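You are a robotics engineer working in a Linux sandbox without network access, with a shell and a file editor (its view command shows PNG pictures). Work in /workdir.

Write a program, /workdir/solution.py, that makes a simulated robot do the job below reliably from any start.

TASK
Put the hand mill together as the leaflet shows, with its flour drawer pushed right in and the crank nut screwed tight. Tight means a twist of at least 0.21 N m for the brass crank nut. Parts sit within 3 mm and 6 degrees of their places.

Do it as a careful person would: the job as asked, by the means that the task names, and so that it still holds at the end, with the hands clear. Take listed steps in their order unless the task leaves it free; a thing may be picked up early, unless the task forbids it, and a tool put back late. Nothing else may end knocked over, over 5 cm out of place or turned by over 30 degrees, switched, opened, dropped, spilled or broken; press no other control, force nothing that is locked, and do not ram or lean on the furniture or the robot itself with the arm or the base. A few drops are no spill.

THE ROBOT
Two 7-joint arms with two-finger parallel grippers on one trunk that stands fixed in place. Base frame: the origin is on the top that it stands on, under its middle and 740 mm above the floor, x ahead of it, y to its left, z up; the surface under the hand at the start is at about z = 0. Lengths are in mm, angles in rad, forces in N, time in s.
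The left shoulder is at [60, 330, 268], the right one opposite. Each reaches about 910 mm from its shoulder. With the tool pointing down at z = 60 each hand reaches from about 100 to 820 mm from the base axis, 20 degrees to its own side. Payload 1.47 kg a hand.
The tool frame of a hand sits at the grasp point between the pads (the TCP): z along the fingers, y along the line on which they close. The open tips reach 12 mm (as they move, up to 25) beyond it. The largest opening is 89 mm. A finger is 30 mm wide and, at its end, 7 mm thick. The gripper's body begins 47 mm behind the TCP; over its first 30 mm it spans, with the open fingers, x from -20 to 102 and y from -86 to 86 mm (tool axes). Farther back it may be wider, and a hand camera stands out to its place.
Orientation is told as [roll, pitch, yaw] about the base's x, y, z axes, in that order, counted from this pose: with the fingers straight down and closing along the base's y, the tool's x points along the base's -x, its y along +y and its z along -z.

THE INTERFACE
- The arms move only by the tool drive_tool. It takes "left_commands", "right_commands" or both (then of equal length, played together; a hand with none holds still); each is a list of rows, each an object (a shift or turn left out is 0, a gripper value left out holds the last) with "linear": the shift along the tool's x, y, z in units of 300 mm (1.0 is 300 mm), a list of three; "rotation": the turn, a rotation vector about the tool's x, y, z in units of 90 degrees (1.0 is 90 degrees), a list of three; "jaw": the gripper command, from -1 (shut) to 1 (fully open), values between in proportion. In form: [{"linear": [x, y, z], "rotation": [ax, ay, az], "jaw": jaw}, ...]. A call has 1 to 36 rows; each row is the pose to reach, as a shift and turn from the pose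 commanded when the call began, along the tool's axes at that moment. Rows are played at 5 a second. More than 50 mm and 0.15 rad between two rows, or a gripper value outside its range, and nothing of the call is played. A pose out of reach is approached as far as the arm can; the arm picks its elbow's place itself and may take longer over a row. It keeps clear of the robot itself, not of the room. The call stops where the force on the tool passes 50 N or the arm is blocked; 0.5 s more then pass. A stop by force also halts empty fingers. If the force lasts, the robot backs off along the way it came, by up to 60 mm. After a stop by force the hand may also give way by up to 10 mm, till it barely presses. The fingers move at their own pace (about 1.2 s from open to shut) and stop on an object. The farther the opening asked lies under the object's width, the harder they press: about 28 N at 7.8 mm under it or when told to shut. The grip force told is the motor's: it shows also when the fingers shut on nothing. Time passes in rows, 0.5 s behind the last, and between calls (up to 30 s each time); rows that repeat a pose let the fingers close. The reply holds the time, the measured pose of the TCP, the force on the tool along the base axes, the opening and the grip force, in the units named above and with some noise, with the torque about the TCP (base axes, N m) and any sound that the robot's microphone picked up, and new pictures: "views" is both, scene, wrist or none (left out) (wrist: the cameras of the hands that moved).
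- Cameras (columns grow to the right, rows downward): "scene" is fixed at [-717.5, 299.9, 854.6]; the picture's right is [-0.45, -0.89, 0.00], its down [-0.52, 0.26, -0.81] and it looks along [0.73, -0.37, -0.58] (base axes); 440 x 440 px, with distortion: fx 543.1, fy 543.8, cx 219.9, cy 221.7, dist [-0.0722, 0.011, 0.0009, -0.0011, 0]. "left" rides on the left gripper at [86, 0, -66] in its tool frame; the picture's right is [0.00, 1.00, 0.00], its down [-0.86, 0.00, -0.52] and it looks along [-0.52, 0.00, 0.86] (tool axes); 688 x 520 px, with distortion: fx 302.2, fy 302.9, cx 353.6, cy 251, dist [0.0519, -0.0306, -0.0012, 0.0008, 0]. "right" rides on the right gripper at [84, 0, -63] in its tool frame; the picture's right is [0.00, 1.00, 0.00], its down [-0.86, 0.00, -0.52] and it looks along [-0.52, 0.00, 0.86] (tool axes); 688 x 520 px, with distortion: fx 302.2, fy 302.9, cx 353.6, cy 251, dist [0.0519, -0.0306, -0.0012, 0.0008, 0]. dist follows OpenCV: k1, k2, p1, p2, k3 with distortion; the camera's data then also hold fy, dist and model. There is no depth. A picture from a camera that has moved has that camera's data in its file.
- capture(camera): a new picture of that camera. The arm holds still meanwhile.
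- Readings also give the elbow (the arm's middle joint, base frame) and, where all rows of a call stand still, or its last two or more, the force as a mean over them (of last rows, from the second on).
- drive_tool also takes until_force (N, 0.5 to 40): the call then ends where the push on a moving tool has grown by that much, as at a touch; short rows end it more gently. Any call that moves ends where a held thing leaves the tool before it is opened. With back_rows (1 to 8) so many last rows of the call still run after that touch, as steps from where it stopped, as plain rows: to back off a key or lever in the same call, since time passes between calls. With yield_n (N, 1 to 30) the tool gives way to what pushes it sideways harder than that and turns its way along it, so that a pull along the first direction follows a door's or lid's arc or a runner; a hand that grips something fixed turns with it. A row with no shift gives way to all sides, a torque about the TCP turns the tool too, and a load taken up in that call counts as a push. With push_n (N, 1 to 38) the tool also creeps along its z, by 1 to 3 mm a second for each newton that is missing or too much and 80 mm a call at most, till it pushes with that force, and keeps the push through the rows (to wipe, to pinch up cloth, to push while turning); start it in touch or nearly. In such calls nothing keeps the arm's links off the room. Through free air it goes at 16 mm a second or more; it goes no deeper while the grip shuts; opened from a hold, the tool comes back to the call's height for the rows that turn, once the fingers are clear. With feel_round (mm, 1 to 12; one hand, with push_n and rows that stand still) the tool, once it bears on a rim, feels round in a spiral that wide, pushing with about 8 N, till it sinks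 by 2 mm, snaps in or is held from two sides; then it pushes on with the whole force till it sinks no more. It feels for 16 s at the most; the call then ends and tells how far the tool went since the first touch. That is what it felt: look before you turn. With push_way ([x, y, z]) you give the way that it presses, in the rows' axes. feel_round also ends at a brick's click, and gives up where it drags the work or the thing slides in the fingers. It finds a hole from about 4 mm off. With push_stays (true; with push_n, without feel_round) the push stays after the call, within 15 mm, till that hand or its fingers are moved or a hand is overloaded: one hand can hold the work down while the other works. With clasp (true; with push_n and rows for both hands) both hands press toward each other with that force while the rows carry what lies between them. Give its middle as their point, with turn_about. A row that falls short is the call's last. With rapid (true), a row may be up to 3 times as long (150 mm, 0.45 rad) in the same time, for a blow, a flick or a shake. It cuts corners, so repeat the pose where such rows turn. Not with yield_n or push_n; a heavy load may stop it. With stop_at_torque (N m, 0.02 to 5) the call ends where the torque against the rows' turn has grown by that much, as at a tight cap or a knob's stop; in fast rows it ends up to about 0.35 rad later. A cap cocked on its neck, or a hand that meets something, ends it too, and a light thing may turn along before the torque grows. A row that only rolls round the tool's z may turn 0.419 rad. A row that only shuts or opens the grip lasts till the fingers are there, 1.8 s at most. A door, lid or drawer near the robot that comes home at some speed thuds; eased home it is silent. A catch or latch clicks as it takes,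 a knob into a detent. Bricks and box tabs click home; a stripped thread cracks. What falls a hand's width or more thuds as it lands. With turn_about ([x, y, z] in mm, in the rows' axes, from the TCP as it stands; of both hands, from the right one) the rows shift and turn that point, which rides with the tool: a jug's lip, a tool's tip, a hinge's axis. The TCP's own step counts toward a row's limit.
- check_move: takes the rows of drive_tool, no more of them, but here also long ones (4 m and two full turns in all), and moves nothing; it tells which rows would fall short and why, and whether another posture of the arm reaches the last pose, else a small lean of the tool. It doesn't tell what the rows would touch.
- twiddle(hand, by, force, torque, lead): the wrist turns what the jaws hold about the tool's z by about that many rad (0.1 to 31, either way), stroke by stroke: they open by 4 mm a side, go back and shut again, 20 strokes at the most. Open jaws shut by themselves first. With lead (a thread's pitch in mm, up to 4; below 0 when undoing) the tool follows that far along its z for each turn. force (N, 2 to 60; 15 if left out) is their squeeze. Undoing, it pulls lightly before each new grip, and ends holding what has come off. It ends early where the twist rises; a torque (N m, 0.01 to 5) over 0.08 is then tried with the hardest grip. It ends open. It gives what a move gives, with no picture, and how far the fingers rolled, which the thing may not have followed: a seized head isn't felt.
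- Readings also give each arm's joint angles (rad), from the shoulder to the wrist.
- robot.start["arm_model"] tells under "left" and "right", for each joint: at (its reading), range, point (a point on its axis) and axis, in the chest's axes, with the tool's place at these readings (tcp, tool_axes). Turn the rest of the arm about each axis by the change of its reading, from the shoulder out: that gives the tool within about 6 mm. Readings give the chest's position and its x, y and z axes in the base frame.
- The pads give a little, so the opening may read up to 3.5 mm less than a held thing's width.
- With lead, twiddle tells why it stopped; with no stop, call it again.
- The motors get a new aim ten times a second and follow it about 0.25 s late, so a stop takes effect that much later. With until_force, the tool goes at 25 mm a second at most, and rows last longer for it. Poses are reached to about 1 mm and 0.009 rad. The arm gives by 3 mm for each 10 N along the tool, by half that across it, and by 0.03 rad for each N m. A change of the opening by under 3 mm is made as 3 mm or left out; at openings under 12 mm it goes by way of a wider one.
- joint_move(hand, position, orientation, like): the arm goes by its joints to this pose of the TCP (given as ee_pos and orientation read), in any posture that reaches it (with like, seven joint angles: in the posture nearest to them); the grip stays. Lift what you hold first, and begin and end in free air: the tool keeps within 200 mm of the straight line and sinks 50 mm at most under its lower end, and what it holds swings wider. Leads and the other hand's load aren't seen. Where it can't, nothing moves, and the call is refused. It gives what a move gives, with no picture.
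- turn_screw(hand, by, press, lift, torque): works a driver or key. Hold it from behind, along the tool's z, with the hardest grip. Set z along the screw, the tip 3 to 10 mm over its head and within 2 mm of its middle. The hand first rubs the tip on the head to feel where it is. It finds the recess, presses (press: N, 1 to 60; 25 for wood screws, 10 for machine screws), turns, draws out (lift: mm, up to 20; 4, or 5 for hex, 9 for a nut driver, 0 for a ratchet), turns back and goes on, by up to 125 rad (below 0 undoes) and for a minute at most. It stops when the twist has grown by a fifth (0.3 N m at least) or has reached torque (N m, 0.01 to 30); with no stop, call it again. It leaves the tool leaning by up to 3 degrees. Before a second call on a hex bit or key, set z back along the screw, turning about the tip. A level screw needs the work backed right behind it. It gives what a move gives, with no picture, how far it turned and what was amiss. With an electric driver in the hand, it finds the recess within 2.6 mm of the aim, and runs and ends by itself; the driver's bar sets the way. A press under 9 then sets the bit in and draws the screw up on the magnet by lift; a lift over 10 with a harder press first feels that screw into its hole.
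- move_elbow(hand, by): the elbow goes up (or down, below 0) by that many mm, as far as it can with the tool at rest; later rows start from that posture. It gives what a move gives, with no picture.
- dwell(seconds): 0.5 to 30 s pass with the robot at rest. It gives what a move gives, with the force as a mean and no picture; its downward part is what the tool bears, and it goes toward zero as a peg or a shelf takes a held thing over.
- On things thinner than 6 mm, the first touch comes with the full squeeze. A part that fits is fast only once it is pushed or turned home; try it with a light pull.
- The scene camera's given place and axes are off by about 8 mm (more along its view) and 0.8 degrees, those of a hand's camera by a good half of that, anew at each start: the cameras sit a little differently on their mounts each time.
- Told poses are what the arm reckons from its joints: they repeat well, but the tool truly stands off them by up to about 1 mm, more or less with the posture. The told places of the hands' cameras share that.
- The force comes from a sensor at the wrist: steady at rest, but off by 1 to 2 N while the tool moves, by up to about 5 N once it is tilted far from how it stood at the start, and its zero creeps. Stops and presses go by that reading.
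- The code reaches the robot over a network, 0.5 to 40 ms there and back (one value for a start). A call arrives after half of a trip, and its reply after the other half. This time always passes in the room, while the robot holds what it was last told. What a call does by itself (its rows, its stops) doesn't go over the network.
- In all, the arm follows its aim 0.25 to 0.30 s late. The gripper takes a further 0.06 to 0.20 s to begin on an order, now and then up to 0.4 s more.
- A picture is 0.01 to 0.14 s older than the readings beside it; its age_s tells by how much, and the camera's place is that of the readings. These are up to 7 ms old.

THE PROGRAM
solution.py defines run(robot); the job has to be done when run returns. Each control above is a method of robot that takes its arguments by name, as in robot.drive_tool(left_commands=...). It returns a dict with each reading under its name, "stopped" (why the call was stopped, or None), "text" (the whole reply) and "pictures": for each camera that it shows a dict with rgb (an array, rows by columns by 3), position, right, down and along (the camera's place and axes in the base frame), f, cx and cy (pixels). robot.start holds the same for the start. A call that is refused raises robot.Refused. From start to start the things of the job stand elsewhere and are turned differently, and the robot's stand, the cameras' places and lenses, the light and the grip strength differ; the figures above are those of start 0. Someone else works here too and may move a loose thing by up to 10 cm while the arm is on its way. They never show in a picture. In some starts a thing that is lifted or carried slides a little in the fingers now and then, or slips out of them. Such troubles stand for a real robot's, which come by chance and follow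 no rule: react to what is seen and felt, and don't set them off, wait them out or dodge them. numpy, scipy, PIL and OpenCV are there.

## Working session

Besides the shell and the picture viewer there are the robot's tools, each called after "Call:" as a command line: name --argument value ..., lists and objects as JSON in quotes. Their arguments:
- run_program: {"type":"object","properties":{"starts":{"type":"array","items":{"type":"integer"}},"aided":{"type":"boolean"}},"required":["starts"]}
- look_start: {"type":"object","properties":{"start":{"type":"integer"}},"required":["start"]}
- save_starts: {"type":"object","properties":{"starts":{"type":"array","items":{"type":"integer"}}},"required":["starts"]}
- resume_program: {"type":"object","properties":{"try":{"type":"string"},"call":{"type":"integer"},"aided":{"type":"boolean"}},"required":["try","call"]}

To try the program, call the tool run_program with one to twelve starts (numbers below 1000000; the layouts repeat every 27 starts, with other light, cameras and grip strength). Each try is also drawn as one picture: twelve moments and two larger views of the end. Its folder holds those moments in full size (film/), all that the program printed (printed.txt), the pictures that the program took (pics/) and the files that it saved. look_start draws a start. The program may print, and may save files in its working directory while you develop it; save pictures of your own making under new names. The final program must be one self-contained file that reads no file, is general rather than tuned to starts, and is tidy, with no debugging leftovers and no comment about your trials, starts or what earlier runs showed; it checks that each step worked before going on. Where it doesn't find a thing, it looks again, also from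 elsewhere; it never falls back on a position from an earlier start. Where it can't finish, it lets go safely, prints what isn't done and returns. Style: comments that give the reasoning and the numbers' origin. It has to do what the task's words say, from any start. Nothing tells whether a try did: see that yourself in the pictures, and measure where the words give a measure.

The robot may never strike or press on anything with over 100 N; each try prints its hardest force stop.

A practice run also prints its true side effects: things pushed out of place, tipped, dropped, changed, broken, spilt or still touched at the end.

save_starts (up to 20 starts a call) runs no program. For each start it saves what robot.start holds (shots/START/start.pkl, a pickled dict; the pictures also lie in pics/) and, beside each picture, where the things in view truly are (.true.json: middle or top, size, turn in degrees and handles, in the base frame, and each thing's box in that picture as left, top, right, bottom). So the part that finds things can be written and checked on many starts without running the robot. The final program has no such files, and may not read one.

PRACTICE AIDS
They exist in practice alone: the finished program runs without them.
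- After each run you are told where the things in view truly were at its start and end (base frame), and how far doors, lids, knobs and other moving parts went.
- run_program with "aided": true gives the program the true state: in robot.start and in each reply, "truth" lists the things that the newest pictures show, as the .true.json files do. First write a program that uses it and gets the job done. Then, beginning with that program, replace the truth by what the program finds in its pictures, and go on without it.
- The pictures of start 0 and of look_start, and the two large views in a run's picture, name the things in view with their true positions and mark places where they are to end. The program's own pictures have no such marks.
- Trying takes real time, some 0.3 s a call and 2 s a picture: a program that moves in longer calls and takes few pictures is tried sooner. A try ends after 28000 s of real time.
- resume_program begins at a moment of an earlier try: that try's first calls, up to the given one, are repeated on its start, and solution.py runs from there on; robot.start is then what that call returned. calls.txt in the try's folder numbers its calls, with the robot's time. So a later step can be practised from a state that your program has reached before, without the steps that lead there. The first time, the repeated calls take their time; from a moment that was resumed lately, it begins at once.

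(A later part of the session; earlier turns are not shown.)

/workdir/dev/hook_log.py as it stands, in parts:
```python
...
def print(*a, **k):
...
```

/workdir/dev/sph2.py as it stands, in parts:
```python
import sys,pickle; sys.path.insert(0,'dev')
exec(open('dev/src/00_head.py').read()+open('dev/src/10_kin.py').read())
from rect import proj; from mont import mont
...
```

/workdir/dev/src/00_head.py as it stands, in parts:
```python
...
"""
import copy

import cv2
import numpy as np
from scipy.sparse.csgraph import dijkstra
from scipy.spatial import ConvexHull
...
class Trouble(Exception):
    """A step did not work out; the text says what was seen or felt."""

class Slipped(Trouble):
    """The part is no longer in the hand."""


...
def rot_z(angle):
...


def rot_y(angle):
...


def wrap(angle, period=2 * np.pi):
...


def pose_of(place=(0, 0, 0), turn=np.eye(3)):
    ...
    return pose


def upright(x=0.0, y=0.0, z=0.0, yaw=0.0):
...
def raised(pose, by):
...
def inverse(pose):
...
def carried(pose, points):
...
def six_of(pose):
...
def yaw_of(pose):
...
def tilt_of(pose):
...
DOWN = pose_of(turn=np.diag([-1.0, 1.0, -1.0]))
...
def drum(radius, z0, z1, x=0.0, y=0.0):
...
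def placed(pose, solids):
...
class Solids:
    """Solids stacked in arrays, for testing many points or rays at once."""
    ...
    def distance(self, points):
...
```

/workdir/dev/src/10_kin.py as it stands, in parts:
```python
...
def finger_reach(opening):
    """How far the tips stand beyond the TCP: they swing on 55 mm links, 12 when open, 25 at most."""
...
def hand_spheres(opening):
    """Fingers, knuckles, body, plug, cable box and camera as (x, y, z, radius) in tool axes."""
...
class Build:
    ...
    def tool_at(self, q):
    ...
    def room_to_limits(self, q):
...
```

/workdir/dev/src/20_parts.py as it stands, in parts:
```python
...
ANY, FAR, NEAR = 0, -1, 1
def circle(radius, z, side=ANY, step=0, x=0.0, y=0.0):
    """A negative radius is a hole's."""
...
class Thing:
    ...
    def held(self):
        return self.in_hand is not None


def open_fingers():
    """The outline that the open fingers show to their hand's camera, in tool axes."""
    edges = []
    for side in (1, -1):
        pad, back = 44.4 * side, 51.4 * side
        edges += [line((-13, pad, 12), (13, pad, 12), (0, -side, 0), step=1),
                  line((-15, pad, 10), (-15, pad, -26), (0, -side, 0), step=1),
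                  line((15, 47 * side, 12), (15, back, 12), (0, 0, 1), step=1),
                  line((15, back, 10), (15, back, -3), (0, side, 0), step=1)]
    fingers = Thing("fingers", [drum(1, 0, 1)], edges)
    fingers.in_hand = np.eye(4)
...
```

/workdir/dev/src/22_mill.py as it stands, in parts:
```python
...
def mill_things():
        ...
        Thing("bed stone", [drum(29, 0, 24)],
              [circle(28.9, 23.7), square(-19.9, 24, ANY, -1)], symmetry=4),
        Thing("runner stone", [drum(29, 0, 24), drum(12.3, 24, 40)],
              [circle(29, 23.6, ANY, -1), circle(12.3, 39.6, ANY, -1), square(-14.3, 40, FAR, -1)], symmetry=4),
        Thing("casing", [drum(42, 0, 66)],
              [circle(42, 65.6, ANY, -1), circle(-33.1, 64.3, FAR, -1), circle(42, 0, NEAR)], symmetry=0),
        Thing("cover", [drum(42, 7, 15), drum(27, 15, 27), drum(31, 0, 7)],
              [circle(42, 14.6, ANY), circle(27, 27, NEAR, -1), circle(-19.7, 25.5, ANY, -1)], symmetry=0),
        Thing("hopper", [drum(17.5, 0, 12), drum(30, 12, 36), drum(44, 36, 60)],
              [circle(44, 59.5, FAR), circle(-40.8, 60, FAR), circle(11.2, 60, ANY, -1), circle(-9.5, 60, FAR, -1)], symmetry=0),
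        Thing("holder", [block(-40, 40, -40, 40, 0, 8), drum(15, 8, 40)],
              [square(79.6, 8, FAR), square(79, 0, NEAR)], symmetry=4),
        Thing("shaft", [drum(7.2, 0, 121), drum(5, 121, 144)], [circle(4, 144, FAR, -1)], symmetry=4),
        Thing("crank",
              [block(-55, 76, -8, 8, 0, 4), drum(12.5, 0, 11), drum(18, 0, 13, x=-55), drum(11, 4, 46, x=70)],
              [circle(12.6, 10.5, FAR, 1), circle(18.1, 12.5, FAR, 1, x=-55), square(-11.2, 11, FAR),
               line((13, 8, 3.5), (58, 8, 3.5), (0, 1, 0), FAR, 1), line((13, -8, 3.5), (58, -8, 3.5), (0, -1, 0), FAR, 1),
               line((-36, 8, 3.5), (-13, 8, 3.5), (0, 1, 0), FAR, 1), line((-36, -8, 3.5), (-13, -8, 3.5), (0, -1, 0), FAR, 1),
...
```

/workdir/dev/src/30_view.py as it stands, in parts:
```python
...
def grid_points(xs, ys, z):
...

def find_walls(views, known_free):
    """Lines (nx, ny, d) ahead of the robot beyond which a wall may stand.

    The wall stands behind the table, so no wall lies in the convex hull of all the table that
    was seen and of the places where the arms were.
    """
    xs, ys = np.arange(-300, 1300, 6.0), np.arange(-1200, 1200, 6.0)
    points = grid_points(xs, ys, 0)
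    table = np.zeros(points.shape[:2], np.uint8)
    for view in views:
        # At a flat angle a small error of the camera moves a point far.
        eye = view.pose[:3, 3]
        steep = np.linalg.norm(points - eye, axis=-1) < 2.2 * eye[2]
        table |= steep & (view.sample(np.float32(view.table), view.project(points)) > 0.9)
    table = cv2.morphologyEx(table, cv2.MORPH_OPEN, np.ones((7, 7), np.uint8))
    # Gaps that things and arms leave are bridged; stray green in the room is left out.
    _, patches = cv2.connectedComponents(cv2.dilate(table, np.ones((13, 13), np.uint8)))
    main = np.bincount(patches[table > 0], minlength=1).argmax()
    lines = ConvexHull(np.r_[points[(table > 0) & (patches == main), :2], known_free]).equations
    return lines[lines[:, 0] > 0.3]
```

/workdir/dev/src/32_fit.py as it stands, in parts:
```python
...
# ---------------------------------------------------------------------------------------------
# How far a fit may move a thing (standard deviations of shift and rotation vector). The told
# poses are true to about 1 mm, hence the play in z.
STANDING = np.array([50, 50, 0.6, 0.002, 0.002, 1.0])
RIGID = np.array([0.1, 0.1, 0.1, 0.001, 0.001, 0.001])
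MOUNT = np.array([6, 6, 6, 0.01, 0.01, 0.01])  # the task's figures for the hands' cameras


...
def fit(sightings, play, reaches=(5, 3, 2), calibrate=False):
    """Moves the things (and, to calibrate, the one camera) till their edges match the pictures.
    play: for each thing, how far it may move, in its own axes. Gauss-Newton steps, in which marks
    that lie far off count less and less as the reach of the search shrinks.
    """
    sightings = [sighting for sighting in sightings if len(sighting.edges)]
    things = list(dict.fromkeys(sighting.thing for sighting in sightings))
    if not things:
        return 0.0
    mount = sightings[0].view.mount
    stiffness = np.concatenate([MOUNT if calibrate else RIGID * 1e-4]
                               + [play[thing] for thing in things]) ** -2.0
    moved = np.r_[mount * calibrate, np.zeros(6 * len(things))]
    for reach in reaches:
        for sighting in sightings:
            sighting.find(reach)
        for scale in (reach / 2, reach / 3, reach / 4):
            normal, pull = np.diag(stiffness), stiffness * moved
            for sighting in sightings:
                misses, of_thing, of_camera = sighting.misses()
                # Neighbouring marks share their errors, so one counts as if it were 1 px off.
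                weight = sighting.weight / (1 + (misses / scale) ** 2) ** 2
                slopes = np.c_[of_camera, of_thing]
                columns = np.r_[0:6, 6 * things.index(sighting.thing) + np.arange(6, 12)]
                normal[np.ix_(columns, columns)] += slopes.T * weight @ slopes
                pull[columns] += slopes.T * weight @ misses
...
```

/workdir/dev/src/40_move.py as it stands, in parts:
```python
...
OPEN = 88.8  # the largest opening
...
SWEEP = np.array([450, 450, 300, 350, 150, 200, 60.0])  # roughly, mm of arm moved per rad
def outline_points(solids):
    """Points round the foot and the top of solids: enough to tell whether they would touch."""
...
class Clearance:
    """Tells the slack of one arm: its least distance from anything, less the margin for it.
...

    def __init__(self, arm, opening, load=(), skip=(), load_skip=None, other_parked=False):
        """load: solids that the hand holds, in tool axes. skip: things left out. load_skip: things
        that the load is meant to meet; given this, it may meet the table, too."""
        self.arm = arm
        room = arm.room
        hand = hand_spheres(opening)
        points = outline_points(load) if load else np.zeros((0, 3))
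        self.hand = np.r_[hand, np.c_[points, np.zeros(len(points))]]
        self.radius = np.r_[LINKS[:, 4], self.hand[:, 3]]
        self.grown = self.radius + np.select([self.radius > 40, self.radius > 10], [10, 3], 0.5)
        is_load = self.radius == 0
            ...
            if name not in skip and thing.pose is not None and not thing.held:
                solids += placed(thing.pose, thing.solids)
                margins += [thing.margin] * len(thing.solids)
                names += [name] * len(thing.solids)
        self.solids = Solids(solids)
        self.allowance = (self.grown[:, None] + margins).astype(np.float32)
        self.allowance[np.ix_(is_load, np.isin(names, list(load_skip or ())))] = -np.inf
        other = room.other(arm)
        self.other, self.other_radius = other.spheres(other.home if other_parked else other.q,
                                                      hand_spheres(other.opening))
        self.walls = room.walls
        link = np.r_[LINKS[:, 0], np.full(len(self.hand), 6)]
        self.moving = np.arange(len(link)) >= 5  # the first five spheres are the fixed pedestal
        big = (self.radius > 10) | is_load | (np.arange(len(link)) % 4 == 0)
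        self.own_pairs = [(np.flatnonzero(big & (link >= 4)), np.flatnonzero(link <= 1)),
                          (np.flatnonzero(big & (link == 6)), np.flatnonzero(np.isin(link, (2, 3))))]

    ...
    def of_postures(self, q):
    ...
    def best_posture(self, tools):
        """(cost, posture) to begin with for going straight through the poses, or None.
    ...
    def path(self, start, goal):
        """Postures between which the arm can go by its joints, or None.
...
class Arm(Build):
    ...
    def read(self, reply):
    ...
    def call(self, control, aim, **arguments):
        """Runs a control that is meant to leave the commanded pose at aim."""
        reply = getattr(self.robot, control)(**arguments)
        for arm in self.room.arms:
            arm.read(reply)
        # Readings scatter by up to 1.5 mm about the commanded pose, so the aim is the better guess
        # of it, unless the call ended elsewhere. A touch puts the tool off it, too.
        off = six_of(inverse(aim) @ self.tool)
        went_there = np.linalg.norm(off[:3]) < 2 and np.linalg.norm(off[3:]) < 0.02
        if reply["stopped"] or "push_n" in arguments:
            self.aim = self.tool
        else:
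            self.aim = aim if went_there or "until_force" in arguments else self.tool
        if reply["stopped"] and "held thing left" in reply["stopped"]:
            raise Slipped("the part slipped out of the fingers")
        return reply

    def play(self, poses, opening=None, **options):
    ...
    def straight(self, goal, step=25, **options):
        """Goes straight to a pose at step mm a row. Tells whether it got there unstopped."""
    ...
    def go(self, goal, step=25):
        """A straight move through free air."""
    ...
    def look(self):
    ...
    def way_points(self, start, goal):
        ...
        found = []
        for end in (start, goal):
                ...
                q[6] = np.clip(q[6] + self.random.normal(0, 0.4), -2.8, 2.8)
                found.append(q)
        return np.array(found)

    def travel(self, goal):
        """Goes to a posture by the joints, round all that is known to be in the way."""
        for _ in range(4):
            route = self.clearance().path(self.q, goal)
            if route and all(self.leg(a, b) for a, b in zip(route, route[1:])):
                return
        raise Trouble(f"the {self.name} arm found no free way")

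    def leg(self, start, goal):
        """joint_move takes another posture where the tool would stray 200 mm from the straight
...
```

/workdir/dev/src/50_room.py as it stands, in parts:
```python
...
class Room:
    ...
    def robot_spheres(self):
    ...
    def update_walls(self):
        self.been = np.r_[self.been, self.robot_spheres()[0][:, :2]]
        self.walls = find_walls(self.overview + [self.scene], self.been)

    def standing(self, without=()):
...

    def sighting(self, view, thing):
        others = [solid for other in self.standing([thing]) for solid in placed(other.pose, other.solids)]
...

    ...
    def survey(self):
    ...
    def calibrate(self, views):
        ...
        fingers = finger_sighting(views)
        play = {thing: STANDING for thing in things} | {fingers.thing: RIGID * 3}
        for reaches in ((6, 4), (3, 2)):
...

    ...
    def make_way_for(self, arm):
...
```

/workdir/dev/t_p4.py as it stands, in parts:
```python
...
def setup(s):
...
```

View /workdir/dev/v.png

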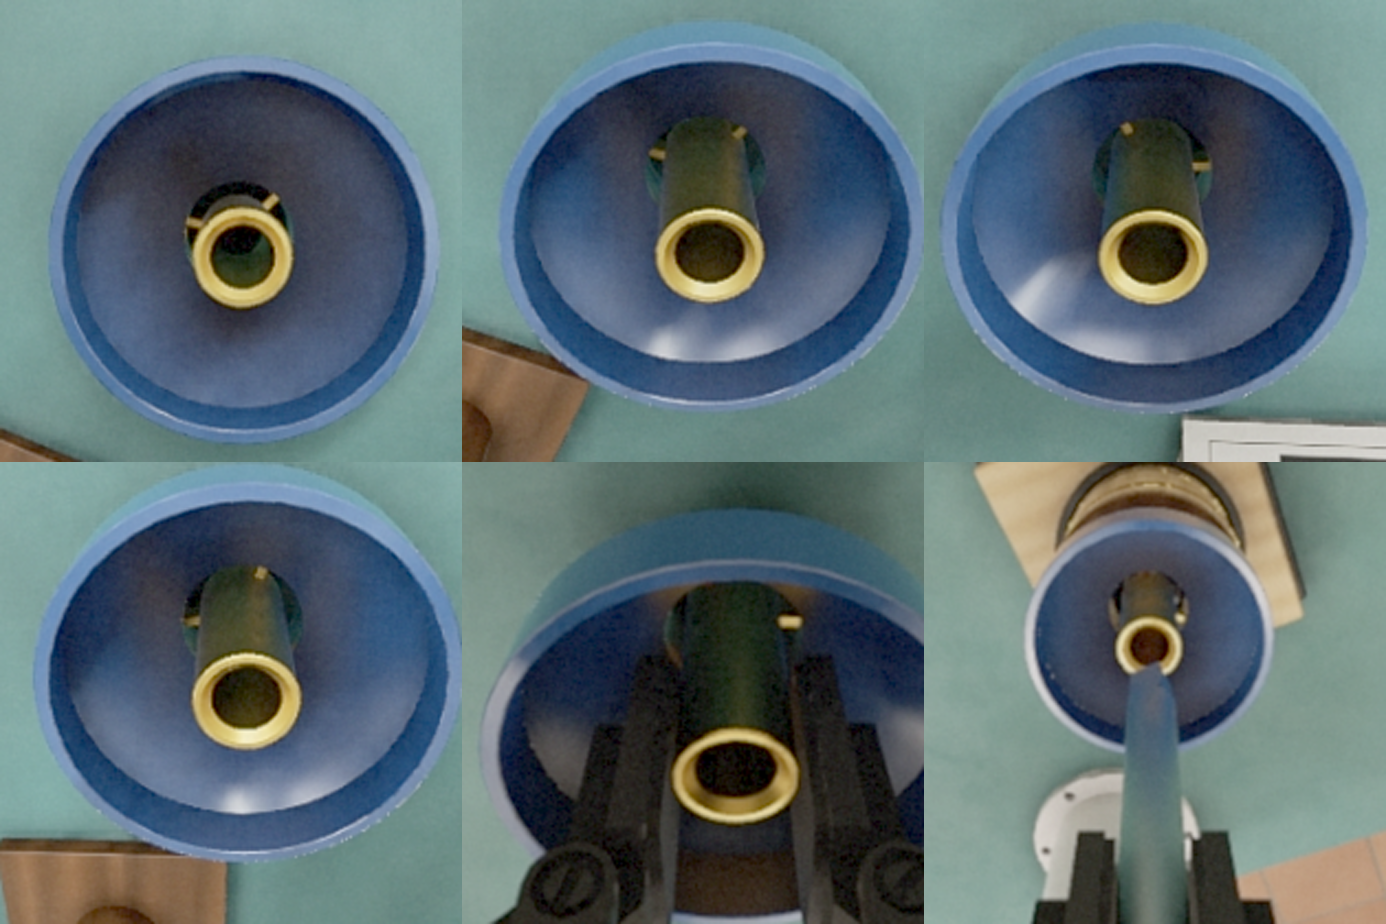

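```bash
cd /workdir/dev; cp -r src src_v1; python3 - <<'E'
import re
def sub(f,a,b):
    s=open(f).read(); assert s.count(a)==1,(f,a,s.count(a)); open(f,'w').write(s.replace(a,b))
# --- fit: play as stiffness
sub('src/32_fit.py','''# How far a fit may move a thing (standard deviations of shift and rotation vector). The told
# poses are true to about 1 mm, hence the play in z.
STANDING = np.array([50, 50, 0.6, 0.002, 0.002, 1.0])
RIGID = np.array([0.1, 0.1, 0.1, 0.001, 0.001, 0.001])
MOUNT = np.array([6, 6, 6, 0.01, 0.01, 0.01])  # the task's figures for the hands' cameras
''','''
def play_of(deviations, about=np.eye(4)):
    """How far a fit may move a thing: the inverse covariance of small moves in the thing's axes.

    deviations: of the shift and the rotation vector, counted at the pose about.
    """
    turn = about[:3, :3].T
    change = np.kron(np.eye(2), turn)
    change[:3, 3:] = turn @ np.cross(about[:3, 3], np.eye(3))
    return change.T @ np.diag(np.array(deviations, float) ** -2) @ change


STANDING = play_of([50, 50, 0.8, 0.002, 0.002, 1])  # in z, the told poses are true to about 1 mm
RIGID = play_of([0.2, 0.2, 0.2, 0.002, 0.002, 0.002])
MOUNT = play_of([6, 6, 6, 0.01, 0.01, 0.01])  # the task's figures for the hands' cameras
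''')
sub('src/32_fit.py','''    stiffness = np.concatenate([MOUNT if calibrate else RIGID * 1e-4]
                               + [play[thing] for thing in things]) ** -2.0
''','''    stiffness = block_diag(MOUNT if calibrate else 1e8 * RIGID, *[play[thing] for thing in things])
''')
sub('src/32_fit.py','normal, pull = np.diag(stiffness), stiffness * moved','normal, pull = stiffness.copy(), stiffness @ moved')
sub('src/00_head.py','from scipy.sparse','from scipy.linalg import block_diag\nfrom scipy.sparse')
sub('src/00_head.py','import copy\n','import copy\nfrom collections import namedtuple\n')
sub('src/50_room.py','RIGID * 3}','RIGID}')
# --- clearance
sub('src/40_move.py','''load_skip=None, other_parked=False):
        """load: solids that the hand holds, in tool axes. skip: things left out. load_skip: things
        that the load is meant to meet; given this, it may meet the table, too."""''','''load_skip=None, other_q=None):
        """load: solids that the hand holds, in tool axes. skip: things left out. load_skip: things
        that the load is meant to meet; given this, it may meet the table, too. other_q: postures
        of the other arm to keep clear of, instead of its present one."""''')
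sub('src/40_move.py','''        self.other, self.other_radius = other.spheres(other.home if other_parked else other.q,
                                                      hand_spheres(other.opening))
''','''        centres, radii = other.spheres(other.q if other_q is None else other_q, hand_spheres(other.opening))
        self.other = centres.reshape(-1, 3)
        self.other_radius = np.resize(radii, len(self.other))
''')
sub('src/40_move.py','''                found.append(q)
        return np.array(found)
''','''                found.append(q)
        # Postures round the direct way, for where the arm has to change its build on the way.
        nearby = np.linspace(start, goal, 60) + self.random.normal(0, 0.3, (60, 7))
        return np.r_[found, nearby[self.room_to_limits(nearby).min(1) > 0.1]]
''')
sub('src/30_view.py','''def find_walls(views, known_free):
    """Lines (nx, ny, d) ahead of the robot beyond which a wall may stand.

    The wall stands behind the table, so no wall lies in the convex hull of all the table that
    was seen and of the places where the arms were.
    """
''','''def seen_table(views):
    """Points (x, y) at which the pictures show bare table."""
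''')
sub('src/30_view.py','''    lines = ConvexHull(np.r_[points[(table > 0) & (patches == main), :2], known_free]).equations
    return lines[lines[:, 0] > 0.3]
''','''    return points[(table > 0) & (patches == main), :2]
''')
sub('src/50_room.py','''        self.been = np.r_[self.been, self.robot_spheres()[0][:, :2]]
        self.walls = find_walls(self.overview + [self.scene], self.been)
''','''        """The wall stands behind the table, so it lies outside the convex hull of all the table
        that was seen and of the places where the arms were. A line is (nx, ny, d)."""
        table = seen_table(self.overview + [self.scene])
        self.table_edges = ConvexHull(table).equations
        self.been = np.r_[self.been, self.robot_spheres()[0][:, :2]]
        lines = ConvexHull(np.r_[table, self.been]).equations
        self.walls = lines[lines[:, 0] > 0.3]
''')
sub('src/20_parts.py','''        return self.in_hand is not None
''','''        return self.in_hand is not None

    def take_in(self, part):
        """Makes a part, where it stands, a piece of this thing."""
        own = inverse(self.pose) @ part.pose
        edges = part.edges.copy()
        edges[:, :9] = (edges[:, :9].reshape(-1, 3) @ own[:3, :3].T).reshape(-1, 9)
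        edges[:, :3] += own[:3, 3]
        self.edges = np.r_[self.edges, edges]
        self.solids = self.solids + placed(own, part.solids)
        part.pose = None
        return own
''')
sub('src/22_mill.py','circle(-9.5, 60, FAR, -1)]','circle(-7.6, 57.5, FAR, -1)]')
sub('src/22_mill.py','drum(30, 12, 36), drum(44, 36, 60)]','drum(30, 12, 30), drum(43.5, 30, 60)]')
E
cat > src/55_plan.py <<'E'


# ---------------------------------------------------------------------------------------------
# Choosing the hand and the grasp
# ---------------------------------------------------------------------------------------------
TURNS = 16  # how many ways round a round part the hand may take it
EASY = 3.5  # a plan that costs less keeps both postures well off the joints' ends
FINGER_HALF_WIDTH = 15.0


class Grip:
    """A way to hold a part."""

    def __init__(self, width, opening, tips, lean, at=(0, 0), turns=range(TURNS)):
        """width: what the fingers close on; opening: theirs as they come; tips: their height over
        the part's foot; lean: the most that the hand may lean; turns: in 16ths of a circle."""
        self.width, self.opening, self.tips = width, opening, tips
        self.lean, self.at, self.turns = lean, at, turns
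        self.release = min(opening, width + 9)

    def tool(self, turn, lean):
        """The tool's pose in the part's axes. Leaning keeps the tips' lower corner at its height."""
        tips = upright(*self.at, self.tips + FINGER_HALF_WIDTH * abs(np.sin(lean)), 2 * np.pi * turn / TURNS)
        return tips @ DOWN @ pose_of(turn=rot_y(lean)) @ upright(z=-finger_reach(self.width))

    def leaves_clear(self, thing, lean, turn):
        """Whether the hand's body and camera keep off the part."""
        spheres = hand_spheres(self.width)
        spheres = spheres[spheres[:, 3] > 15]
        gaps = Solids(thing.solids).distance(carried(self.tool(turn, lean), spheres[:, :3]))
        return (gaps.min(1) - spheres[:, 3]).min() > 4


Plan = namedtuple("Plan", "cost arm grip grasp posture")


def equal_turns(count):
    return [upright(yaw=2 * np.pi * k / count) for k in range(count)]


def pick_way(thing, grasp):
    """The tool's poses from where it looks at a part down to where it holds it."""
    tool = thing.pose @ grasp
    return [raised(tool, max(110 - tool[2, 3], 60)), tool]


def joint_distance(a, b):
    return np.linalg.norm((a - b) * SWEEP) / 600


class Planner:
    def __init__(self, room):
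        self.room = room

    def clearance(self, arm, opening, **options):
        """For an arm that works while the other one waits."""
        return Clearance(arm, opening, other_q=self.room.other(arm).home, **options)

    def to_place(self, arm, thing, grip, grasp, way):
        """(cost, posture) for taking a held part along a way, or None."""
        clearance = self.clearance(arm, grip.release, load=placed(inverse(grasp), thing.solids),
                                   skip=[thing.name], load_skip=["base", "crank"])
        return clearance.best_posture([pose @ grasp for pose in way])

    def carry(self, thing, grips, way, seats, suits=None):
        """The arm and grasp that suit both a part's place and the way it is to go, or None.

        seats: how many turns of the part are equally good there. suits: a further test of the
        arm and its posture there. The hand leans only as far as it has to.
        """
        best = None
        for leans in ((0.0,), (0.2, -0.2), (0.4, -0.4), (0.6, -0.6)):
            for arm in self.room.arms:
                for grip in grips:
                    for lean in leans:
                        plans = self.with_grip(arm, thing, grip, lean, way, seats, suits)
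                        best = min(plans + [best] * bool(best), default=None, key=lambda plan: plan.cost)
            if best and best.cost < EASY:
                break
        return best

    def with_grip(self, arm, thing, grip, lean, way, seats, suits):
        if abs(lean) > grip.lean:
            return []
        clearance = self.clearance(arm, grip.opening, skip=[thing.name])
        plans, places = [], {}
        for turn in grip.turns:
            grasp = grip.tool(turn, lean)
            pick = grip.leaves_clear(thing, lean, turn) and clearance.best_posture(pick_way(thing, grasp))
            for seat, turned in enumerate(equal_turns(seats) if pick else []):
                key = (turn + seat * TURNS // seats) % TURNS if thing.symmetry != 1 else (turn, seat)
                if key not in places:
                    place = self.to_place(arm, thing, grip, grasp, [pose @ turned for pose in way])
                    places[key] = place if place and (not suits or suits(arm, place[1])) else None
                if places[key]:
                    cost = pick[0] + places[key][0] + joint_distance(pick[1], places[key][1]) * 0.5
                    plans.append(Plan(cost + 1.5 * abs(lean), arm, grip, grasp, pick[1]))
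        return plans

    def free_spots(self, thing, keep_off=()):
        """Poses at which a part could stand, with room for the fingers round it: first those that
        are near it and lie well for both arms. keep_off: points to stay 170 mm away from."""
        places = grid_points(np.arange(140, 660, 30.0), np.arange(-560, 561, 30.0), 0).reshape(-1, 3)
        radius = np.linalg.norm(outline_points(thing.solids)[:, :2], axis=1).max()
        solids = MAST + [solid for other in self.room.standing([thing]) for solid in placed(other.pose, other.solids)]
        gap = Solids(solids).distance(places + [0, 0, 8]).min(1) - radius
        edges = self.room.table_edges
        free = (gap > 22) & ((places[:, :2] @ edges[:, :2].T + edges[:, 2]).max(1) < -radius - 30)
        for point in keep_off:
            free &= np.linalg.norm(places[:, :2] - point[:2], axis=1) > 170
        reach = np.array([np.linalg.norm(places[:, :2] - arm.shoulder[:2], axis=1) for arm in self.room.arms])
        free &= reach.min(0) > 200
        cost = (np.maximum(np.abs(reach - 420) - 130, 0).sum(0) + 2 * np.maximum(50 - gap, 0)
                + 0.3 * np.linalg.norm(places - self.room.place_of(thing), axis=1))
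        spots = []
        for place in places[free][np.argsort(cost[free])]:
            if all(np.linalg.norm(place - spot) > 70 for spot in spots):
                spots.append(place)
        yaws = np.arange(4) * np.pi / 2 + 0.4 if thing.symmetry == 1 else [0.0]
        return [upright(*spot, yaw) for spot in spots[:8] for yaw in yaws]

    def crank_stop(self, helper, axis, other_q, crank_yaw):
        """(cost, posture, way) for a hand to lay its shut fingers into the path of the crank's
        knob, or None. It comes from the side, under the other hand, which turns above the nut."""
        clearance = Clearance(helper, 0, skip=["crank"], other_q=other_q)
        x, y = helper.shoulder[:2] - axis[:2, 3]
        best = None
        for bearing in np.arctan2(y, x) + np.radians([0, 30, -30, 60, -60, 90, -90]):
            if min(abs(wrap(bearing - crank_yaw + side)) for side in (0, np.pi)) < 0.5:
                continue
            for dip in (0.0, 0.3):
                for roll in (np.pi, np.pi / 2, -np.pi / 2, 0):
                    # The knob passes from 59 to 81 mm out and up to 46 mm over the crank's foot,
                    # the counterweight up to 13 mm.
                    tips = axis @ upright(yaw=bearing) @ pose_of((56, 0, 33), rot_y(-np.pi / 2 - dip) @ rot_z(roll))
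                    way = [tips @ upright(z=-finger_reach(0) - back) for back in (60, 0)]
                    plan = clearance.best_posture(way)
                    if plan and (best is None or plan[0] < best[0]):
                        best = (*plan, way)
            if best and best[0] < EASY / 2:
                break
        return best
E
cat > src/60_job.py <<'E'


# ---------------------------------------------------------------------------------------------
# The job
# ---------------------------------------------------------------------------------------------
TOUCH = 5.0  # N: well over the sensor's error in motion, well under the 14 N at which parts slide
CREEP = 1.2  # mm a row; a stop then comes 1.5 mm late, which is 5 N more
# Between the pads a part may slide and nod, but hardly move across them or turn otherwise.
IN_FINGERS = [2.5, 0.3, 5.0, 0.004, 0.06, 0.015]
SIDES, ENDS = (4, 12), (0, 8)  # turns that close the fingers along a part's x, and along its y


class Step:
    """A part that is lowered onto the mill's axis."""

    def __init__(self, name, grips, host, seat, entry, seats=TURNS):
        """host: the part that centres it. seat: its foot's height when home; entry: the height at
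        which it may first touch. seats: how many turns of it fit."""
        self.name, self.grips, self.host = name, grips, host
        self.seat, self.entry, self.seats = seat, entry, seats

    def way(self, host):
        """The part's poses in the base's axes, from where it hovers to where it is let go."""
        return [host @ upright(z=z) for z in (max(self.entry + 18, self.seat + 45), self.seat)]


class DrawerStep(Step):
    HOME = upright(0, -70.2, 15)

    def way(self, host):
        """It is set on the apron, 3 mm short of the slot, and taken in as far as the fingers allow."""
        return [upright(0, -143, 65), upright(0, -143, self.seat), upright(0, -120, self.seat)]


STEPS = [
    DrawerStep("drawer", [Grip(56, 70, 8, 0.4, (0, y), SIDES) for y in (19, 29)], "base", 15, 15, 1),
    Step("bed stone", [Grip(58, 74, 10, 0.4)], "base", 62, 98, 4),
    Step("runner stone", [Grip(58, 74, 3, 0.6)], "base", 86, 98),
    Step("casing", [Grip(84, OPEN, 32, 0.4)], "base", 62, 126),
    Step("cover", [Grip(54, 70, 16, 0.2)], "casing", 121, 128),
    Step("hopper", [Grip(22.4, 32, 38, 0.4)], "cover", 134, 148),
    Step("shaft", [Grip(14.2, 34, 100, 0.6)], "runner stone", 110, 194, 4),
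    Step("crank", [Grip(25, 40, 1.5, 0.2, turns=ENDS)], "shaft", 228, 254, 4),
    Step("nut", [Grip(29.5, 44, 3, 0.0)], "shaft", 247, 254)]

# Further grips, good enough for moving a part on the table.
SPARE_GRIPS = {
    "drawer": [Grip(4, 26, 10, 0.4, (x, 36), SIDES) for x in (26, -26)] + [Grip(4, 26, 10, 0.4, (0, 68), ENDS)],
    "cover": [Grip(84, OPEN, 2, 0.6)],
    "nut": [Grip(29.5, 44, 2, 0.6)]}


class Job:
    def __init__(self, robot):
        self.room = Room(robot)
        self.planner = Planner(self.room)
        self.things = self.room.things
        self.mill = self.things["base"]  # it takes in each part that is home
        self.fitted = {"base": np.eye(4)}  # those parts' poses in the base's axes

    # --- Planning ----------------------------------------------------------------------------

    def host_of(self, step):
        """Where the mill's axis lies for a part, and how its square is turned, in the base's axes."""
        host = self.fitted[step.host]
        top = host @ upright(z=self.things[step.host].height)
        return upright(*top[:2, 3], 0, yaw_of(host))

    def way_in(self, step):
        return [self.mill.pose @ pose for pose in step.way(self.host_of(step))]

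    def plan(self, step):
        suits = self.can_screw if step.name == "nut" else None
        return self.planner.carry(self.things[step.name], step.grips, self.way_in(step), step.seats, suits)

    def plan_move(self, step, spot):
        thing = self.things[step.name]
        grips = step.grips + SPARE_GRIPS.get(step.name, [])
        return self.planner.carry(thing, grips, way_down(spot), 1 if thing.symmetry == 1 else TURNS)

    def plan_if(self, step, poses):
        """The plan there would be if things stood at these poses, or (None) nowhere."""
        before = {thing: thing.pose for thing in poses}
        for thing, pose in poses.items():
            thing.pose = pose
        plan = self.plan(step)
        for thing, pose in before.items():
            thing.pose = pose
        return plan

    def prepare(self, step):
        """Where the step has no easy plan: (part's step, plan, spot) for moving one part on the
        table so that it gets one, or None. That part is a neighbour in the way, or the step's own."""
        thing = self.things[step.name]
        now = self.plan(step)
        limit = now.cost - 1.5 if now else np.inf
        ends = [thing.pose[:3, 3], self.way_in(step)[1][:3, 3]]
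        near = [each for each in STEPS[STEPS.index(step) + 1:] if each.name != "shaft"
                and cdist([self.things[each.name].pose[:3, 3]], ends).min() < 170]
        gone = {self.things[each.name]: None for each in near}

        def helps(poses):
            plan = self.plan_if(step, poses)
            return plan and plan.cost < limit

        if near and helps(gone):
            # Those that may stay are put back one by one; one of the rest is moved.
            for each in near:
                other = self.things[each.name]
                if helps({key: None for key in gone if key is not other}):
                    del gone[other]
                    continue
                for spot in self.planner.free_spots(other, ends):
                    plan = self.plan_move(each, spot)
                    if plan:
                        return each, plan, spot
        for spot in self.planner.free_spots(thing, ends[1:] * (step.name == "drawer")) * (step.name != "shaft"):
            plan = helps({thing: spot}) and self.plan_move(step, spot)
            if plan:
                return step, plan, spot
        return None

    def turning(self, posture):
        """The postures of an arm whose hand turns all round."""
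        postures = np.tile(posture, (13, 1))
        postures[:, 6] = np.linspace(-3, 3, 13)
        return postures

    def can_screw(self, arm, posture):
        tool = raised(arm.tool_at(posture), -50)
        options = arm.postures(tool)
        low = options[cdist([posture], options).argmin()]
        clearance = self.planner.clearance(arm, 40, skip=["nut", "crank"])
        return clearance.of_postures(self.turning(low)).min() > 0

    # --- Taking and putting down -------------------------------------------------------------

    def measure(self, view, thing, play=STANDING):
        """Fits a thing to a picture; tells whether it was found there."""
        before = thing.pose
        share = fit([self.room.sighting(view, thing)], {thing: play}, (8, 4, 2))
        print("measure", thing.name, round(share, 2), six_of(inverse(before) @ thing.pose))
        if share < 0.4:
            thing.pose = before
        return share >= 0.4

    def measure_held(self, view, thing):
        """Parts slide in the fingers, so the pose in the hand is measured before it matters."""
        before = thing.in_hand
        tips = inverse(before) @ upright(z=finger_reach(self.grip.width) - 6)
        share = fit([self.room.sighting(view, thing)], {thing: play_of(IN_FINGERS, tips)}, (14, 7, 3, 2))
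        print("held", thing.name, round(share, 2), six_of(thing.in_hand @ inverse(before)), thing.in_hand[:3, 3] - before[:3, 3])
        if share < 0.4 or thing.name == "shaft":
            thing.in_hand = before

    def pick(self, thing, plan):
        arm, grip = plan.arm, plan.grip
        self.grip = grip
        self.room.make_way_for(arm)
        arm.grip(grip.opening)
        arm.travel(plan.posture)
        view = arm.look()
        before = thing.pose
        if thing.name == "shaft":
            found = self.measure(view, self.things["holder"])
            thing.pose = raised(self.things["holder"].pose, 8)
        else:
            found = self.measure(view, thing)
        yaw = yaw_of(thing.pose if thing.symmetry else before)
        thing.pose = upright(*thing.pose[:2, 3], before[2, 3], yaw)
        if not found:
            raise Lost(f"the {thing.name} is no longer where it was")
        above, tool = pick_way(thing, plan.grasp)
        arm.go(above)
        if not arm.straight(tool, 4, until_force=TOUCH):
            raise Lost(f"the fingers met something on their way down to the {thing.name}")
        arm.grip(0)
        if abs(arm.opening - grip.width) > 3.5:
            raise Lost(f"the fingers did not close on the {thing.name}")
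        # Closing centres the part between the pads.
        off = (inverse(arm.tool) @ tool)[:3, 3] * [1, 0, 1]
        thing.in_hand, arm.load = pose_of(off) @ inverse(plan.grasp), thing
        arm.look()
        arm.go(above, 8)
        self.measure_held(arm.look(), thing)

    def bring(self, arm, way, seats):
        """Takes the held part to the beginning of a way; tells how it is turned for that."""
        thing, options = arm.load, []
        for turned in equal_turns(seats):
            plan = self.planner.to_place(arm, thing, self.grip, inverse(thing.in_hand), [pose @ turned for pose in way])
            if plan:
                options.append((plan[0] + 0.5 * joint_distance(arm.q, plan[1]), plan[1], turned))
        for _, posture, turned in sorted(options, key=lambda option: option[0]):
            if (thing.name != "nut" or self.can_screw(arm, posture)) and arm.try_travel(posture):
                return turned
        raise Trouble(f"there is no free way for the {thing.name}")

    def let_go(self, arm, rise):
        thing = arm.load
        thing.pose = arm.tool @ thing.in_hand
        thing.in_hand = arm.load = None
        arm.grip(self.grip.release)
        arm.go(raised(arm.aim, rise), 12)

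    def put_down(self, arm, spot):
        thing = arm.load
        turned = self.bring(arm, way_down(spot), 1 if thing.symmetry == 1 else TURNS)
        self.measure_held(arm.look(), thing)
        tool = spot @ turned @ inverse(thing.in_hand)
        arm.go(raised(tool, 12), 10)
        arm.straight(raised(tool, -6), CREEP, until_force=TOUCH)
        self.let_go(arm, 60)
        thing.pose = upright(*thing.pose[:2, 3], 0, yaw_of(thing.pose))

    # --- Fitting -----------------------------------------------------------------------------

    def hover(self, arm, step):
        """Brings the part over its place and measures both; gives the tool's way from there."""
        turned = self.bring(arm, self.way_in(step), step.seats)
        view = arm.look()
        self.measure_held(view, arm.load)
        if not self.measure(view, self.mill):
            raise Lost("the mill is no longer where it was")
        return [pose @ turned @ inverse(arm.load.in_hand) for pose in self.way_in(step)]

    def lower_home(self, arm, step, home):
        """Lowers the tool to the pose home, feeling for the hole where the part catches."""
        arm.go(raised(home, step.entry - step.seat + 4), 8)
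        for attempt in range(5):
            arm.straight(raised(arm.aim, home[2, 3] - arm.aim[2, 3] - 4), CREEP, until_force=TOUCH)
            short = arm.tool[2, 3] - home[2, 3]
            print(step.name, "short", round(short, 1), (arm.tool[:2, 3] - home[:2, 3]), arm.force)
            if short < 2.5:
                return
            down = (arm.aim[:3, :3].T @ [0, 0, -1]).tolist()
            if attempt % 2 == 0 or step.seats == TURNS:
                arm.play([arm.aim] * 4, push_n=9, push_way=down, feel_round=3 + attempt)
            else:
                # A square may be turned off its socket.
                axis = upright(*(arm.aim @ arm.load.in_hand)[:3, 3])
                angles = 0.1 * attempt * np.sin(np.linspace(0, 2 * np.pi, 25)[1:])
                arm.play([axis @ upright(yaw=angle) @ inverse(axis) @ arm.aim for angle in angles], push_n=6, push_way=down)
        raise Trouble(f"the {step.name} does not go in")

    def fit_part(self, arm, step):
        thing = arm.load
        above, home = self.hover(arm, step)
        self.lower_home(arm, step, home)
        if step.name == "nut":
            self.screw(arm)
            return
        self.let_go(arm, above[2, 3] - arm.aim[2, 3])
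        view = arm.look()
        self.measure(view, self.mill)
        if step.name != "shaft":
            thing.pose = upright(*thing.pose[:3, 3], yaw_of(thing.pose))
            self.measure(view, thing, play_of([2, 2, 3, 0.005, 0.005, 0.1]))
        own = inverse(self.mill.pose) @ thing.pose
        print(step.name, "sits", six_of(own))
        if step.name != "crank":
            self.fitted[step.name] = self.mill.take_in(thing)

    def fit_drawer(self, arm, step):
        drawer = arm.load
        above, on_apron, inside = self.hover(arm, step)
        arm.go(above)
        arm.go(raised(on_apron, 6), 8)
        arm.straight(raised(on_apron, -3), 0.8, until_force=3)
        print("apron", arm.tool[2, 3] - on_apron[2, 3])
        height = arm.tool[2, 3] + 0.7 - on_apron[2, 3]
        arm.go(raised(on_apron, height))
        if not arm.straight(raised(inside, height), CREEP, until_force=TOUCH):
            raise Trouble("the drawer caught on its slot")
        self.let_go(arm, 60)
        self.push_drawer(drawer)

    def push_drawer(self, drawer):
        """The fingers' edges push on the drawer's front, to both sides of its knob."""
        start = (inverse(self.mill.pose) @ drawer.pose)[1, 3]
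        options = []
        for arm in self.room.arms:
            clearance = self.planner.clearance(arm, 36, skip=["drawer"])
            for lean in (0, 0.2, -0.2, 0.4, -0.4):
                for turn in SIDES:
                    tool = Grip(36, 36, 16, lean).tool(turn, lean)
                    spheres = hand_spheres(36)
                    centres = carried(tool, spheres[:, :3])
                    ahead = (centres[:, 1] + spheres[:, 3])[centres[:, 2] < 39].max() + 8
                    way = [self.mill.pose @ upright(0, y - ahead, z) @ tool
                           for y, z in ((start - 5, 70), (start - 5, 15), (-72, 15))]
                    plan = clearance.best_posture(way)
                    if plan:
                        cost = plan[0] + 3 * abs(lean) + 0.5 * joint_distance(arm.q, plan[1])
                        options.append((cost, arm, plan[1], way))
        if not options:
            raise Trouble("no hand can push the drawer")
        _, arm, posture, way = min(options, key=lambda option: option[0])
        self.room.make_way_for(arm)
        arm.grip(36)
        arm.travel(posture)
        before = self.mill.pose
        self.measure(arm.look(), self.mill)
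        way = [self.mill.pose @ inverse(before) @ pose for pose in way]
        arm.go(way[0])
        if not arm.straight(way[1], 4, until_force=TOUCH):
            raise Trouble("the fingers met something in front of the drawer")
        inward = self.mill.pose[:3, 1]
        arm.straight(pose_of(8 * inward) @ way[2], CREEP, until_force=TOUCH)
        print("pushed", (arm.tool - way[2])[:3, 3] @ inward)
        arm.go(pose_of(-6 * inward) @ arm.aim)
        arm.go(raised(arm.aim, 55))
        view = arm.look()
        drawer.pose = self.mill.pose @ DrawerStep.HOME
        self.measure(view, self.mill)
        self.measure(view, drawer, play_of([1, 5, 1, 0.005, 0.005, 0.01]))
        print("drawer sits", six_of(inverse(self.mill.pose) @ drawer.pose))
        self.fitted["drawer"] = self.mill.take_in(drawer)

    def screw(self, arm):
        nut, crank, helper = arm.load, self.things["crank"], self.room.other(arm)
        axis = upright(*crank.pose[:3, 3])
        stop = self.planner.crank_stop(helper, axis, self.turning(arm.q), yaw_of(crank.pose))
        if not stop:
            raise Trouble("the other hand cannot reach the crank")
        _, posture, way = stop
        helper.grip(0)
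        helper.travel(posture)
        helper.look()
        helper.go(way[1], 8)
        nut.in_hand = arm.load = None
        for _ in range(4):
            reply = arm.call("twiddle", arm.aim, hand=arm.name, by=25, force=15, torque=0.3, lead=1.25)
            arm.look()
            if reply["stopped"]:
                break
        raise SystemExit

    # --- The whole ---------------------------------------------------------------------------

    def attempt(self, step):
        plan = self.plan(step)
        move = (not plan or plan.cost > 2 * EASY) and self.prepare(step)
        print("plan", step.name, plan and (round(plan.cost, 1), plan.arm.name, round(tilt_of(plan.grasp), 2), plan.posture), move and move[0].name)
        if move:
            moved, plan, spot = move
            self.pick(self.things[moved.name], plan)
            self.put_down(plan.arm, spot)
            return False
        if not plan:
            raise RuntimeError("no plan")
        self.pick(self.things[step.name], plan)
        (self.fit_drawer if step.name == "drawer" else self.fit_part)(plan.arm, step)
        return True

    def run(self):
        self.room.survey()
        for step in STEPS:
            for _ in range(6):
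                try:
                    if self.attempt(step):
                        break
                except (Slipped, Lost) as trouble:
                    print("TROUBLE", step.name, trouble)
                    arm = self.room.last_arm
                    if arm.load and isinstance(trouble, Lost):
                        raise
                    if arm.load:
                        arm.load.in_hand = arm.load = None
                    arm.look()
                    arm.grip(self.grip.opening)
                    arm.go(raised(arm.aim, max(30, 200 - arm.aim[2, 3])))
                    self.room.find_things([arm.look()])


def way_down(spot):
    return [raised(spot, 55), spot]


def run(robot):
    Job(robot).run()
E
python3 - <<'E'
def sub(f,a,b):
    s=open(f).read(); assert s.count(a)==1,(f,a,s.count(a)); open(f,'w').write(s.replace(a,b))
sub('src/00_head.py','''class Slipped(Trouble):
''','''class Lost(Trouble):
    """A thing is not where it was taken to be."""


class Slipped(Trouble):
''')
sub('src/40_move.py','''    def travel(self, goal):
        """Goes to a posture by the joints, round all that is known to be in the way."""
        for _ in range(4):
            route = self.clearance().path(self.q, goal)
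            if route and all(self.leg(a, b) for a, b in zip(route, route[1:])):
                return
        raise Trouble(f"the {self.name} arm found no free way")
''','''    def try_travel(self, goal):
        """Goes to a posture by the joints, round all that is known to be in the way."""
        for _ in range(2):
            route = self.clearance().path(self.q, goal)
            if route and all(self.leg(a, b) for a, b in zip(route, route[1:])):
                return True
        return False

    def travel(self, goal):
        if not (self.try_travel(goal) or self.try_travel(goal)):
            raise Trouble(f"the {self.name} arm found no free way")
''')
sub('src/40_move.py','''        reply = getattr(self.robot, control)(**arguments)
''','''        reply = getattr(self.robot, control)(**arguments)
        self.room.last_arm = self
''')
sub('src/50_room.py','''    def sighting(self''','''    def place_of(self, thing):
        holder = next((arm for arm in self.arms if arm.load is thing), None)
        return (holder.tool @ thing.in_hand if holder else thing.pose)[:3, 3]

    def sighting(self''')
E
cat > t_plan.py <<'E'
from t_p4 import *
import builtins
for s in map(int,sys.argv[1:]) if sys.argv[1:] else range(27):
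    j=setup(s); out=[]; t=time.time()
    for n,p in (('runner stone',upright(250,-470)),('cover',upright(150,60)),('leaflet',None)):
        if j.things[n].pose is None: j.things[n].pose=p
    j.room.table_edges=np.array([[-1,0,-60.],[1,0,-800],[0,1,-600],[0,-1,-600]])
    for step in STEPS:
        th=j.things[step.name]
        for k in range(4):
            b=j.plan(step); mv=(not b or b.cost>2*EASY) and j.prepare(step)
            if not mv: break
            out.append(f'[{b and round(b.cost,1)} move {mv[0].name} {mv[1].arm.name[0]}{mv[1].cost:.1f} w{mv[1].grip.width}]'); j.things[mv[0].name].pose=mv[2]
        out.append(f'{b.arm.name[0]}{b.cost:.1f}'+"'"*round(tilt_of(b.grasp)/.2)+'W'*int(b.posture[5]<0) if b else 'NO-'+step.name)
        th.pose=j.way_in(step)[-1] if step.name!='drawer' else j.mill.pose@step.HOME
        if step.name=='nut' and b:
            th.in_hand=inverse(b.grasp); o=[j.planner.to_place(b.arm,th,b.grip,b.grasp,[p@tt for p in j.way_in(step)]) for tt in equal_turns(16)]
            q=min([x for x in o if x and j.can_screw(b.arm,x[1])],key=lambda x:x[0])[1]
            op=b.arm.postures(raised(b.arm.tool_at(q),-45)); q=op[cdist([q],op).argmin()]; b.arm.opening=38
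            st=j.planner.crank_stop(j.room.other(b.arm),upright(*j.things['crank'].pose[:3,3]),j.turning(q),yaw_of(j.things['crank'].pose))
            out.append(f'stop {st[0]:.1f} q{st[1].round(1)}' if st else 'NO-stop')
        elif step.name!='crank': j.fitted[step.name]=j.mill.take_in(th)
    print(s,*out,round(time.time()-t),'s',flush=True)
E
(timeout 560 python3 t_plan.py $(seq 0 2 26) > p0.txt 2>&1 &  timeout 560 python3 t_plan.py $(seq 1 2 25) > p1.txt 2>&1; wait); sort -n p0.txt p1.txt
```

```text
0 r5.9' r2.4'' r3.0' r2.7' r3.4 r1.9 r1.4 r2.3' r4.9W stop 1.3 q[-0.4 -0.9 -1.   2.7 -2.5  0.5 -1.3] 12 s
1 r2.1' l1.5 r5.1''W l0.7 l0.8 r0.7 r3.2' l1.8 l1.3 stop 0.9 q[ 0.6 -0.3 -0.1  2.6  1.7  0.9  0.9] 8 s
2 r3.5'' r3.4 l2.7 r2.2 r2.6 r0.9 r1.0 r2.1 r1.5 stop 1.7 q[ 0.5  0.7 -1.7  2.3  2.6  0.5  1.1] 6 s
3 l2.2 r1.6 r2.6 r0.8 l1.2' l0.6 r0.6 r1.7 r1.3 stop 1.5 q[ 0.2 -0.8 -1.1  2.6 -2.6  0.5 -1.2] 8 s
4 l2.7'' r1.6 r1.2 r0.6 r0.8 r0.7 r0.9 r1.9 r1.2 stop 0.9 q[-0.6 -0.3  0.2  2.6 -1.7  0.9 -0.9] 6 s
5 r0.9 r1.7 l2.2' r0.9 r1.1 r0.7 r1.0 r2.2 r1.7 stop 1.7 q[ 0.4  0.6 -1.6  2.2  2.6  0.5  1. ] 7 s
6 l3.0' r2.8' r3.0 r2.5 r1.9 r1.2 r1.0 r2.6' r1.5 stop 1.6 q[ 0.3  0.6 -1.6  2.2  2.6  0.5  1.1] 6 s
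7 [None move drawer r2.8 w4] l3.4' l1.4 r1.3 l0.8 r1.2 l0.7 r0.9 r2.0 r1.3 stop 0.8 q[-0.9 -0.6  0.4  2.8 -1.5  0.8 -1. ] 9 s
8 r4.9'' r1.5 r1.3 r1.0 r0.9 r2.3 r0.8 r1.9' r1.2 stop 1.0 q[-0.7  0.1 -0.7  2.5  2.1  1.3  0.6] 6 s
9 l1.1 r3.5 l1.2 l1.2 l1.9 r1.1 r1.3 r2.0 r1.7 stop 1.1 q[-1.7 -0.2  0.8  2.4 -1.7  0.7 -0.9] 6 s
10 NO-drawer r1.7 r1.3 r0.6 l0.8 r0.6 r0.8 r1.8 r1.3 stop 1.0 q[ 0.1 -0.4 -0.4  2.6 -1.7  1.1 -1. ] 20 s
11 l2.8' l1.6 r1.2 l2.3' r1.5' r0.9 r0.8 r1.7 r1.3 stop 1.3 q[-1.3 -0.8 -0.4  2.9  1.3  0.8  1.1] 7 s
12 l2.2 l1.4 r1.2 r0.7 r1.0 l1.4'' r0.8 r2.8 r1.2 stop 0.9 q[-1.9 -0.6  0.3  2.8  1.6  1.3  1. ] 8 s
13 [None move bed stone l2.8 w58] l2.1 r1.6 r3.0' r0.7 r1.3' r0.7 r0.8 r2.0 r1.5 stop 0.9 q[-0.2 -0.4 -0.3  2.7 -1.7  1.1 -1. ] 11 s
14 l2.0 l1.7' r2.6' l1.4' r2.2 r2.5'' r1.6 r1.9 r1.6 stop 0.6 q[-0.3  0.2 -0.3  2.2 -1.2  1.8 -0.6] 13 s
15 r6.7' r2.9 r2.3 l0.9 l1.3 r0.9 r1.1 r2.0 r1.4 stop 1.1 q[-1.6  0.1  0.9  2.5 -2.   1.3 -0.6] 7 s
16 r1.4 l1.5 r2.5 l0.7 l1.1 l0.7 r0.9 l2.2 r1.4 stop 0.9 q[-1.1 -0.7  0.4  2.8 -1.4  0.8 -1. ] 6 s
17 r5.4' r3.4 r2.6 l0.8 l1.4 l0.8 r1.1 r2.1 r1.4 stop 0.9 q[-0.6 -0.2 -0.2  2.5 -1.7  1.  -0.9] 7 s
18 l1.9' r2.0 r3.0 r1.4 l0.9 r2.8'' r0.8 l2.1 r2.5 stop 1.5 q[-2.3 -0.8  1.2  2.5  2.5  0.6  1.3] 8 s
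19 [None move drawer l3.6 w4] l1.6 r1.5 r1.2 r0.7 r0.9 r0.7 r1.0 r1.8 r1.4 stop 0.9 q[-0.5 -0.3 -0.1  2.5 -1.7  1.  -0.9] 9 s
20 r3.7'' r1.7 r1.3 r0.6 r1.6 l1.3' r1.2' r1.8 r1.3 stop 1.4 q[-0.3 -0.9 -0.7  2.8 -2.6  0.3 -1. ] 7 s
21 r5.3' r3.2 r2.7 l0.8 l1.1 r0.9 r1.1 r2.3' r2.4 stop 1.0 q[-1.4  0.1  0.7  2.5 -2.1  1.3 -0.6] 7 s
22 r2.0 r2.8'' l1.3 l0.7 r1.0 l1.4' r0.7 l1.8 r2.0 stop 0.9 q[-1.  -0.4 -0.4  2.6  1.6  0.8  0.9] 10 s
23 l1.3 l2.4' l1.2 l0.7 r1.2' r0.6 r0.8 l1.8 r2.6 stop 1.3 q[-1.6 -0.9  0.8  2.8  2.5  0.4  1.1] 10 s
24 l1.4 r1.5 l1.5' r0.7 r1.2' r0.8 r0.9 r1.8 r1.2 stop 1.4 q[-0.1 -0.8 -1.   2.7 -2.6  0.5 -1.1] 5 s
25 [None move drawer l3.3 w4] r1.3 r2.0' r2.6 l1.4 l0.9 r1.1 r1.0 r2.2' r1.4 stop 0.6 q[-0.8  0.3  0.3  1.9 -1.3  1.6 -0.9] 14 s
26 l1.7 r1.5 r1.2 r0.6 r1.3' r0.6 r0.9 r1.7 r1.2 stop 0.9 q[-0.4 -0.3  0.   2.6 -1.7  0.9 -0.9] 3 s
```

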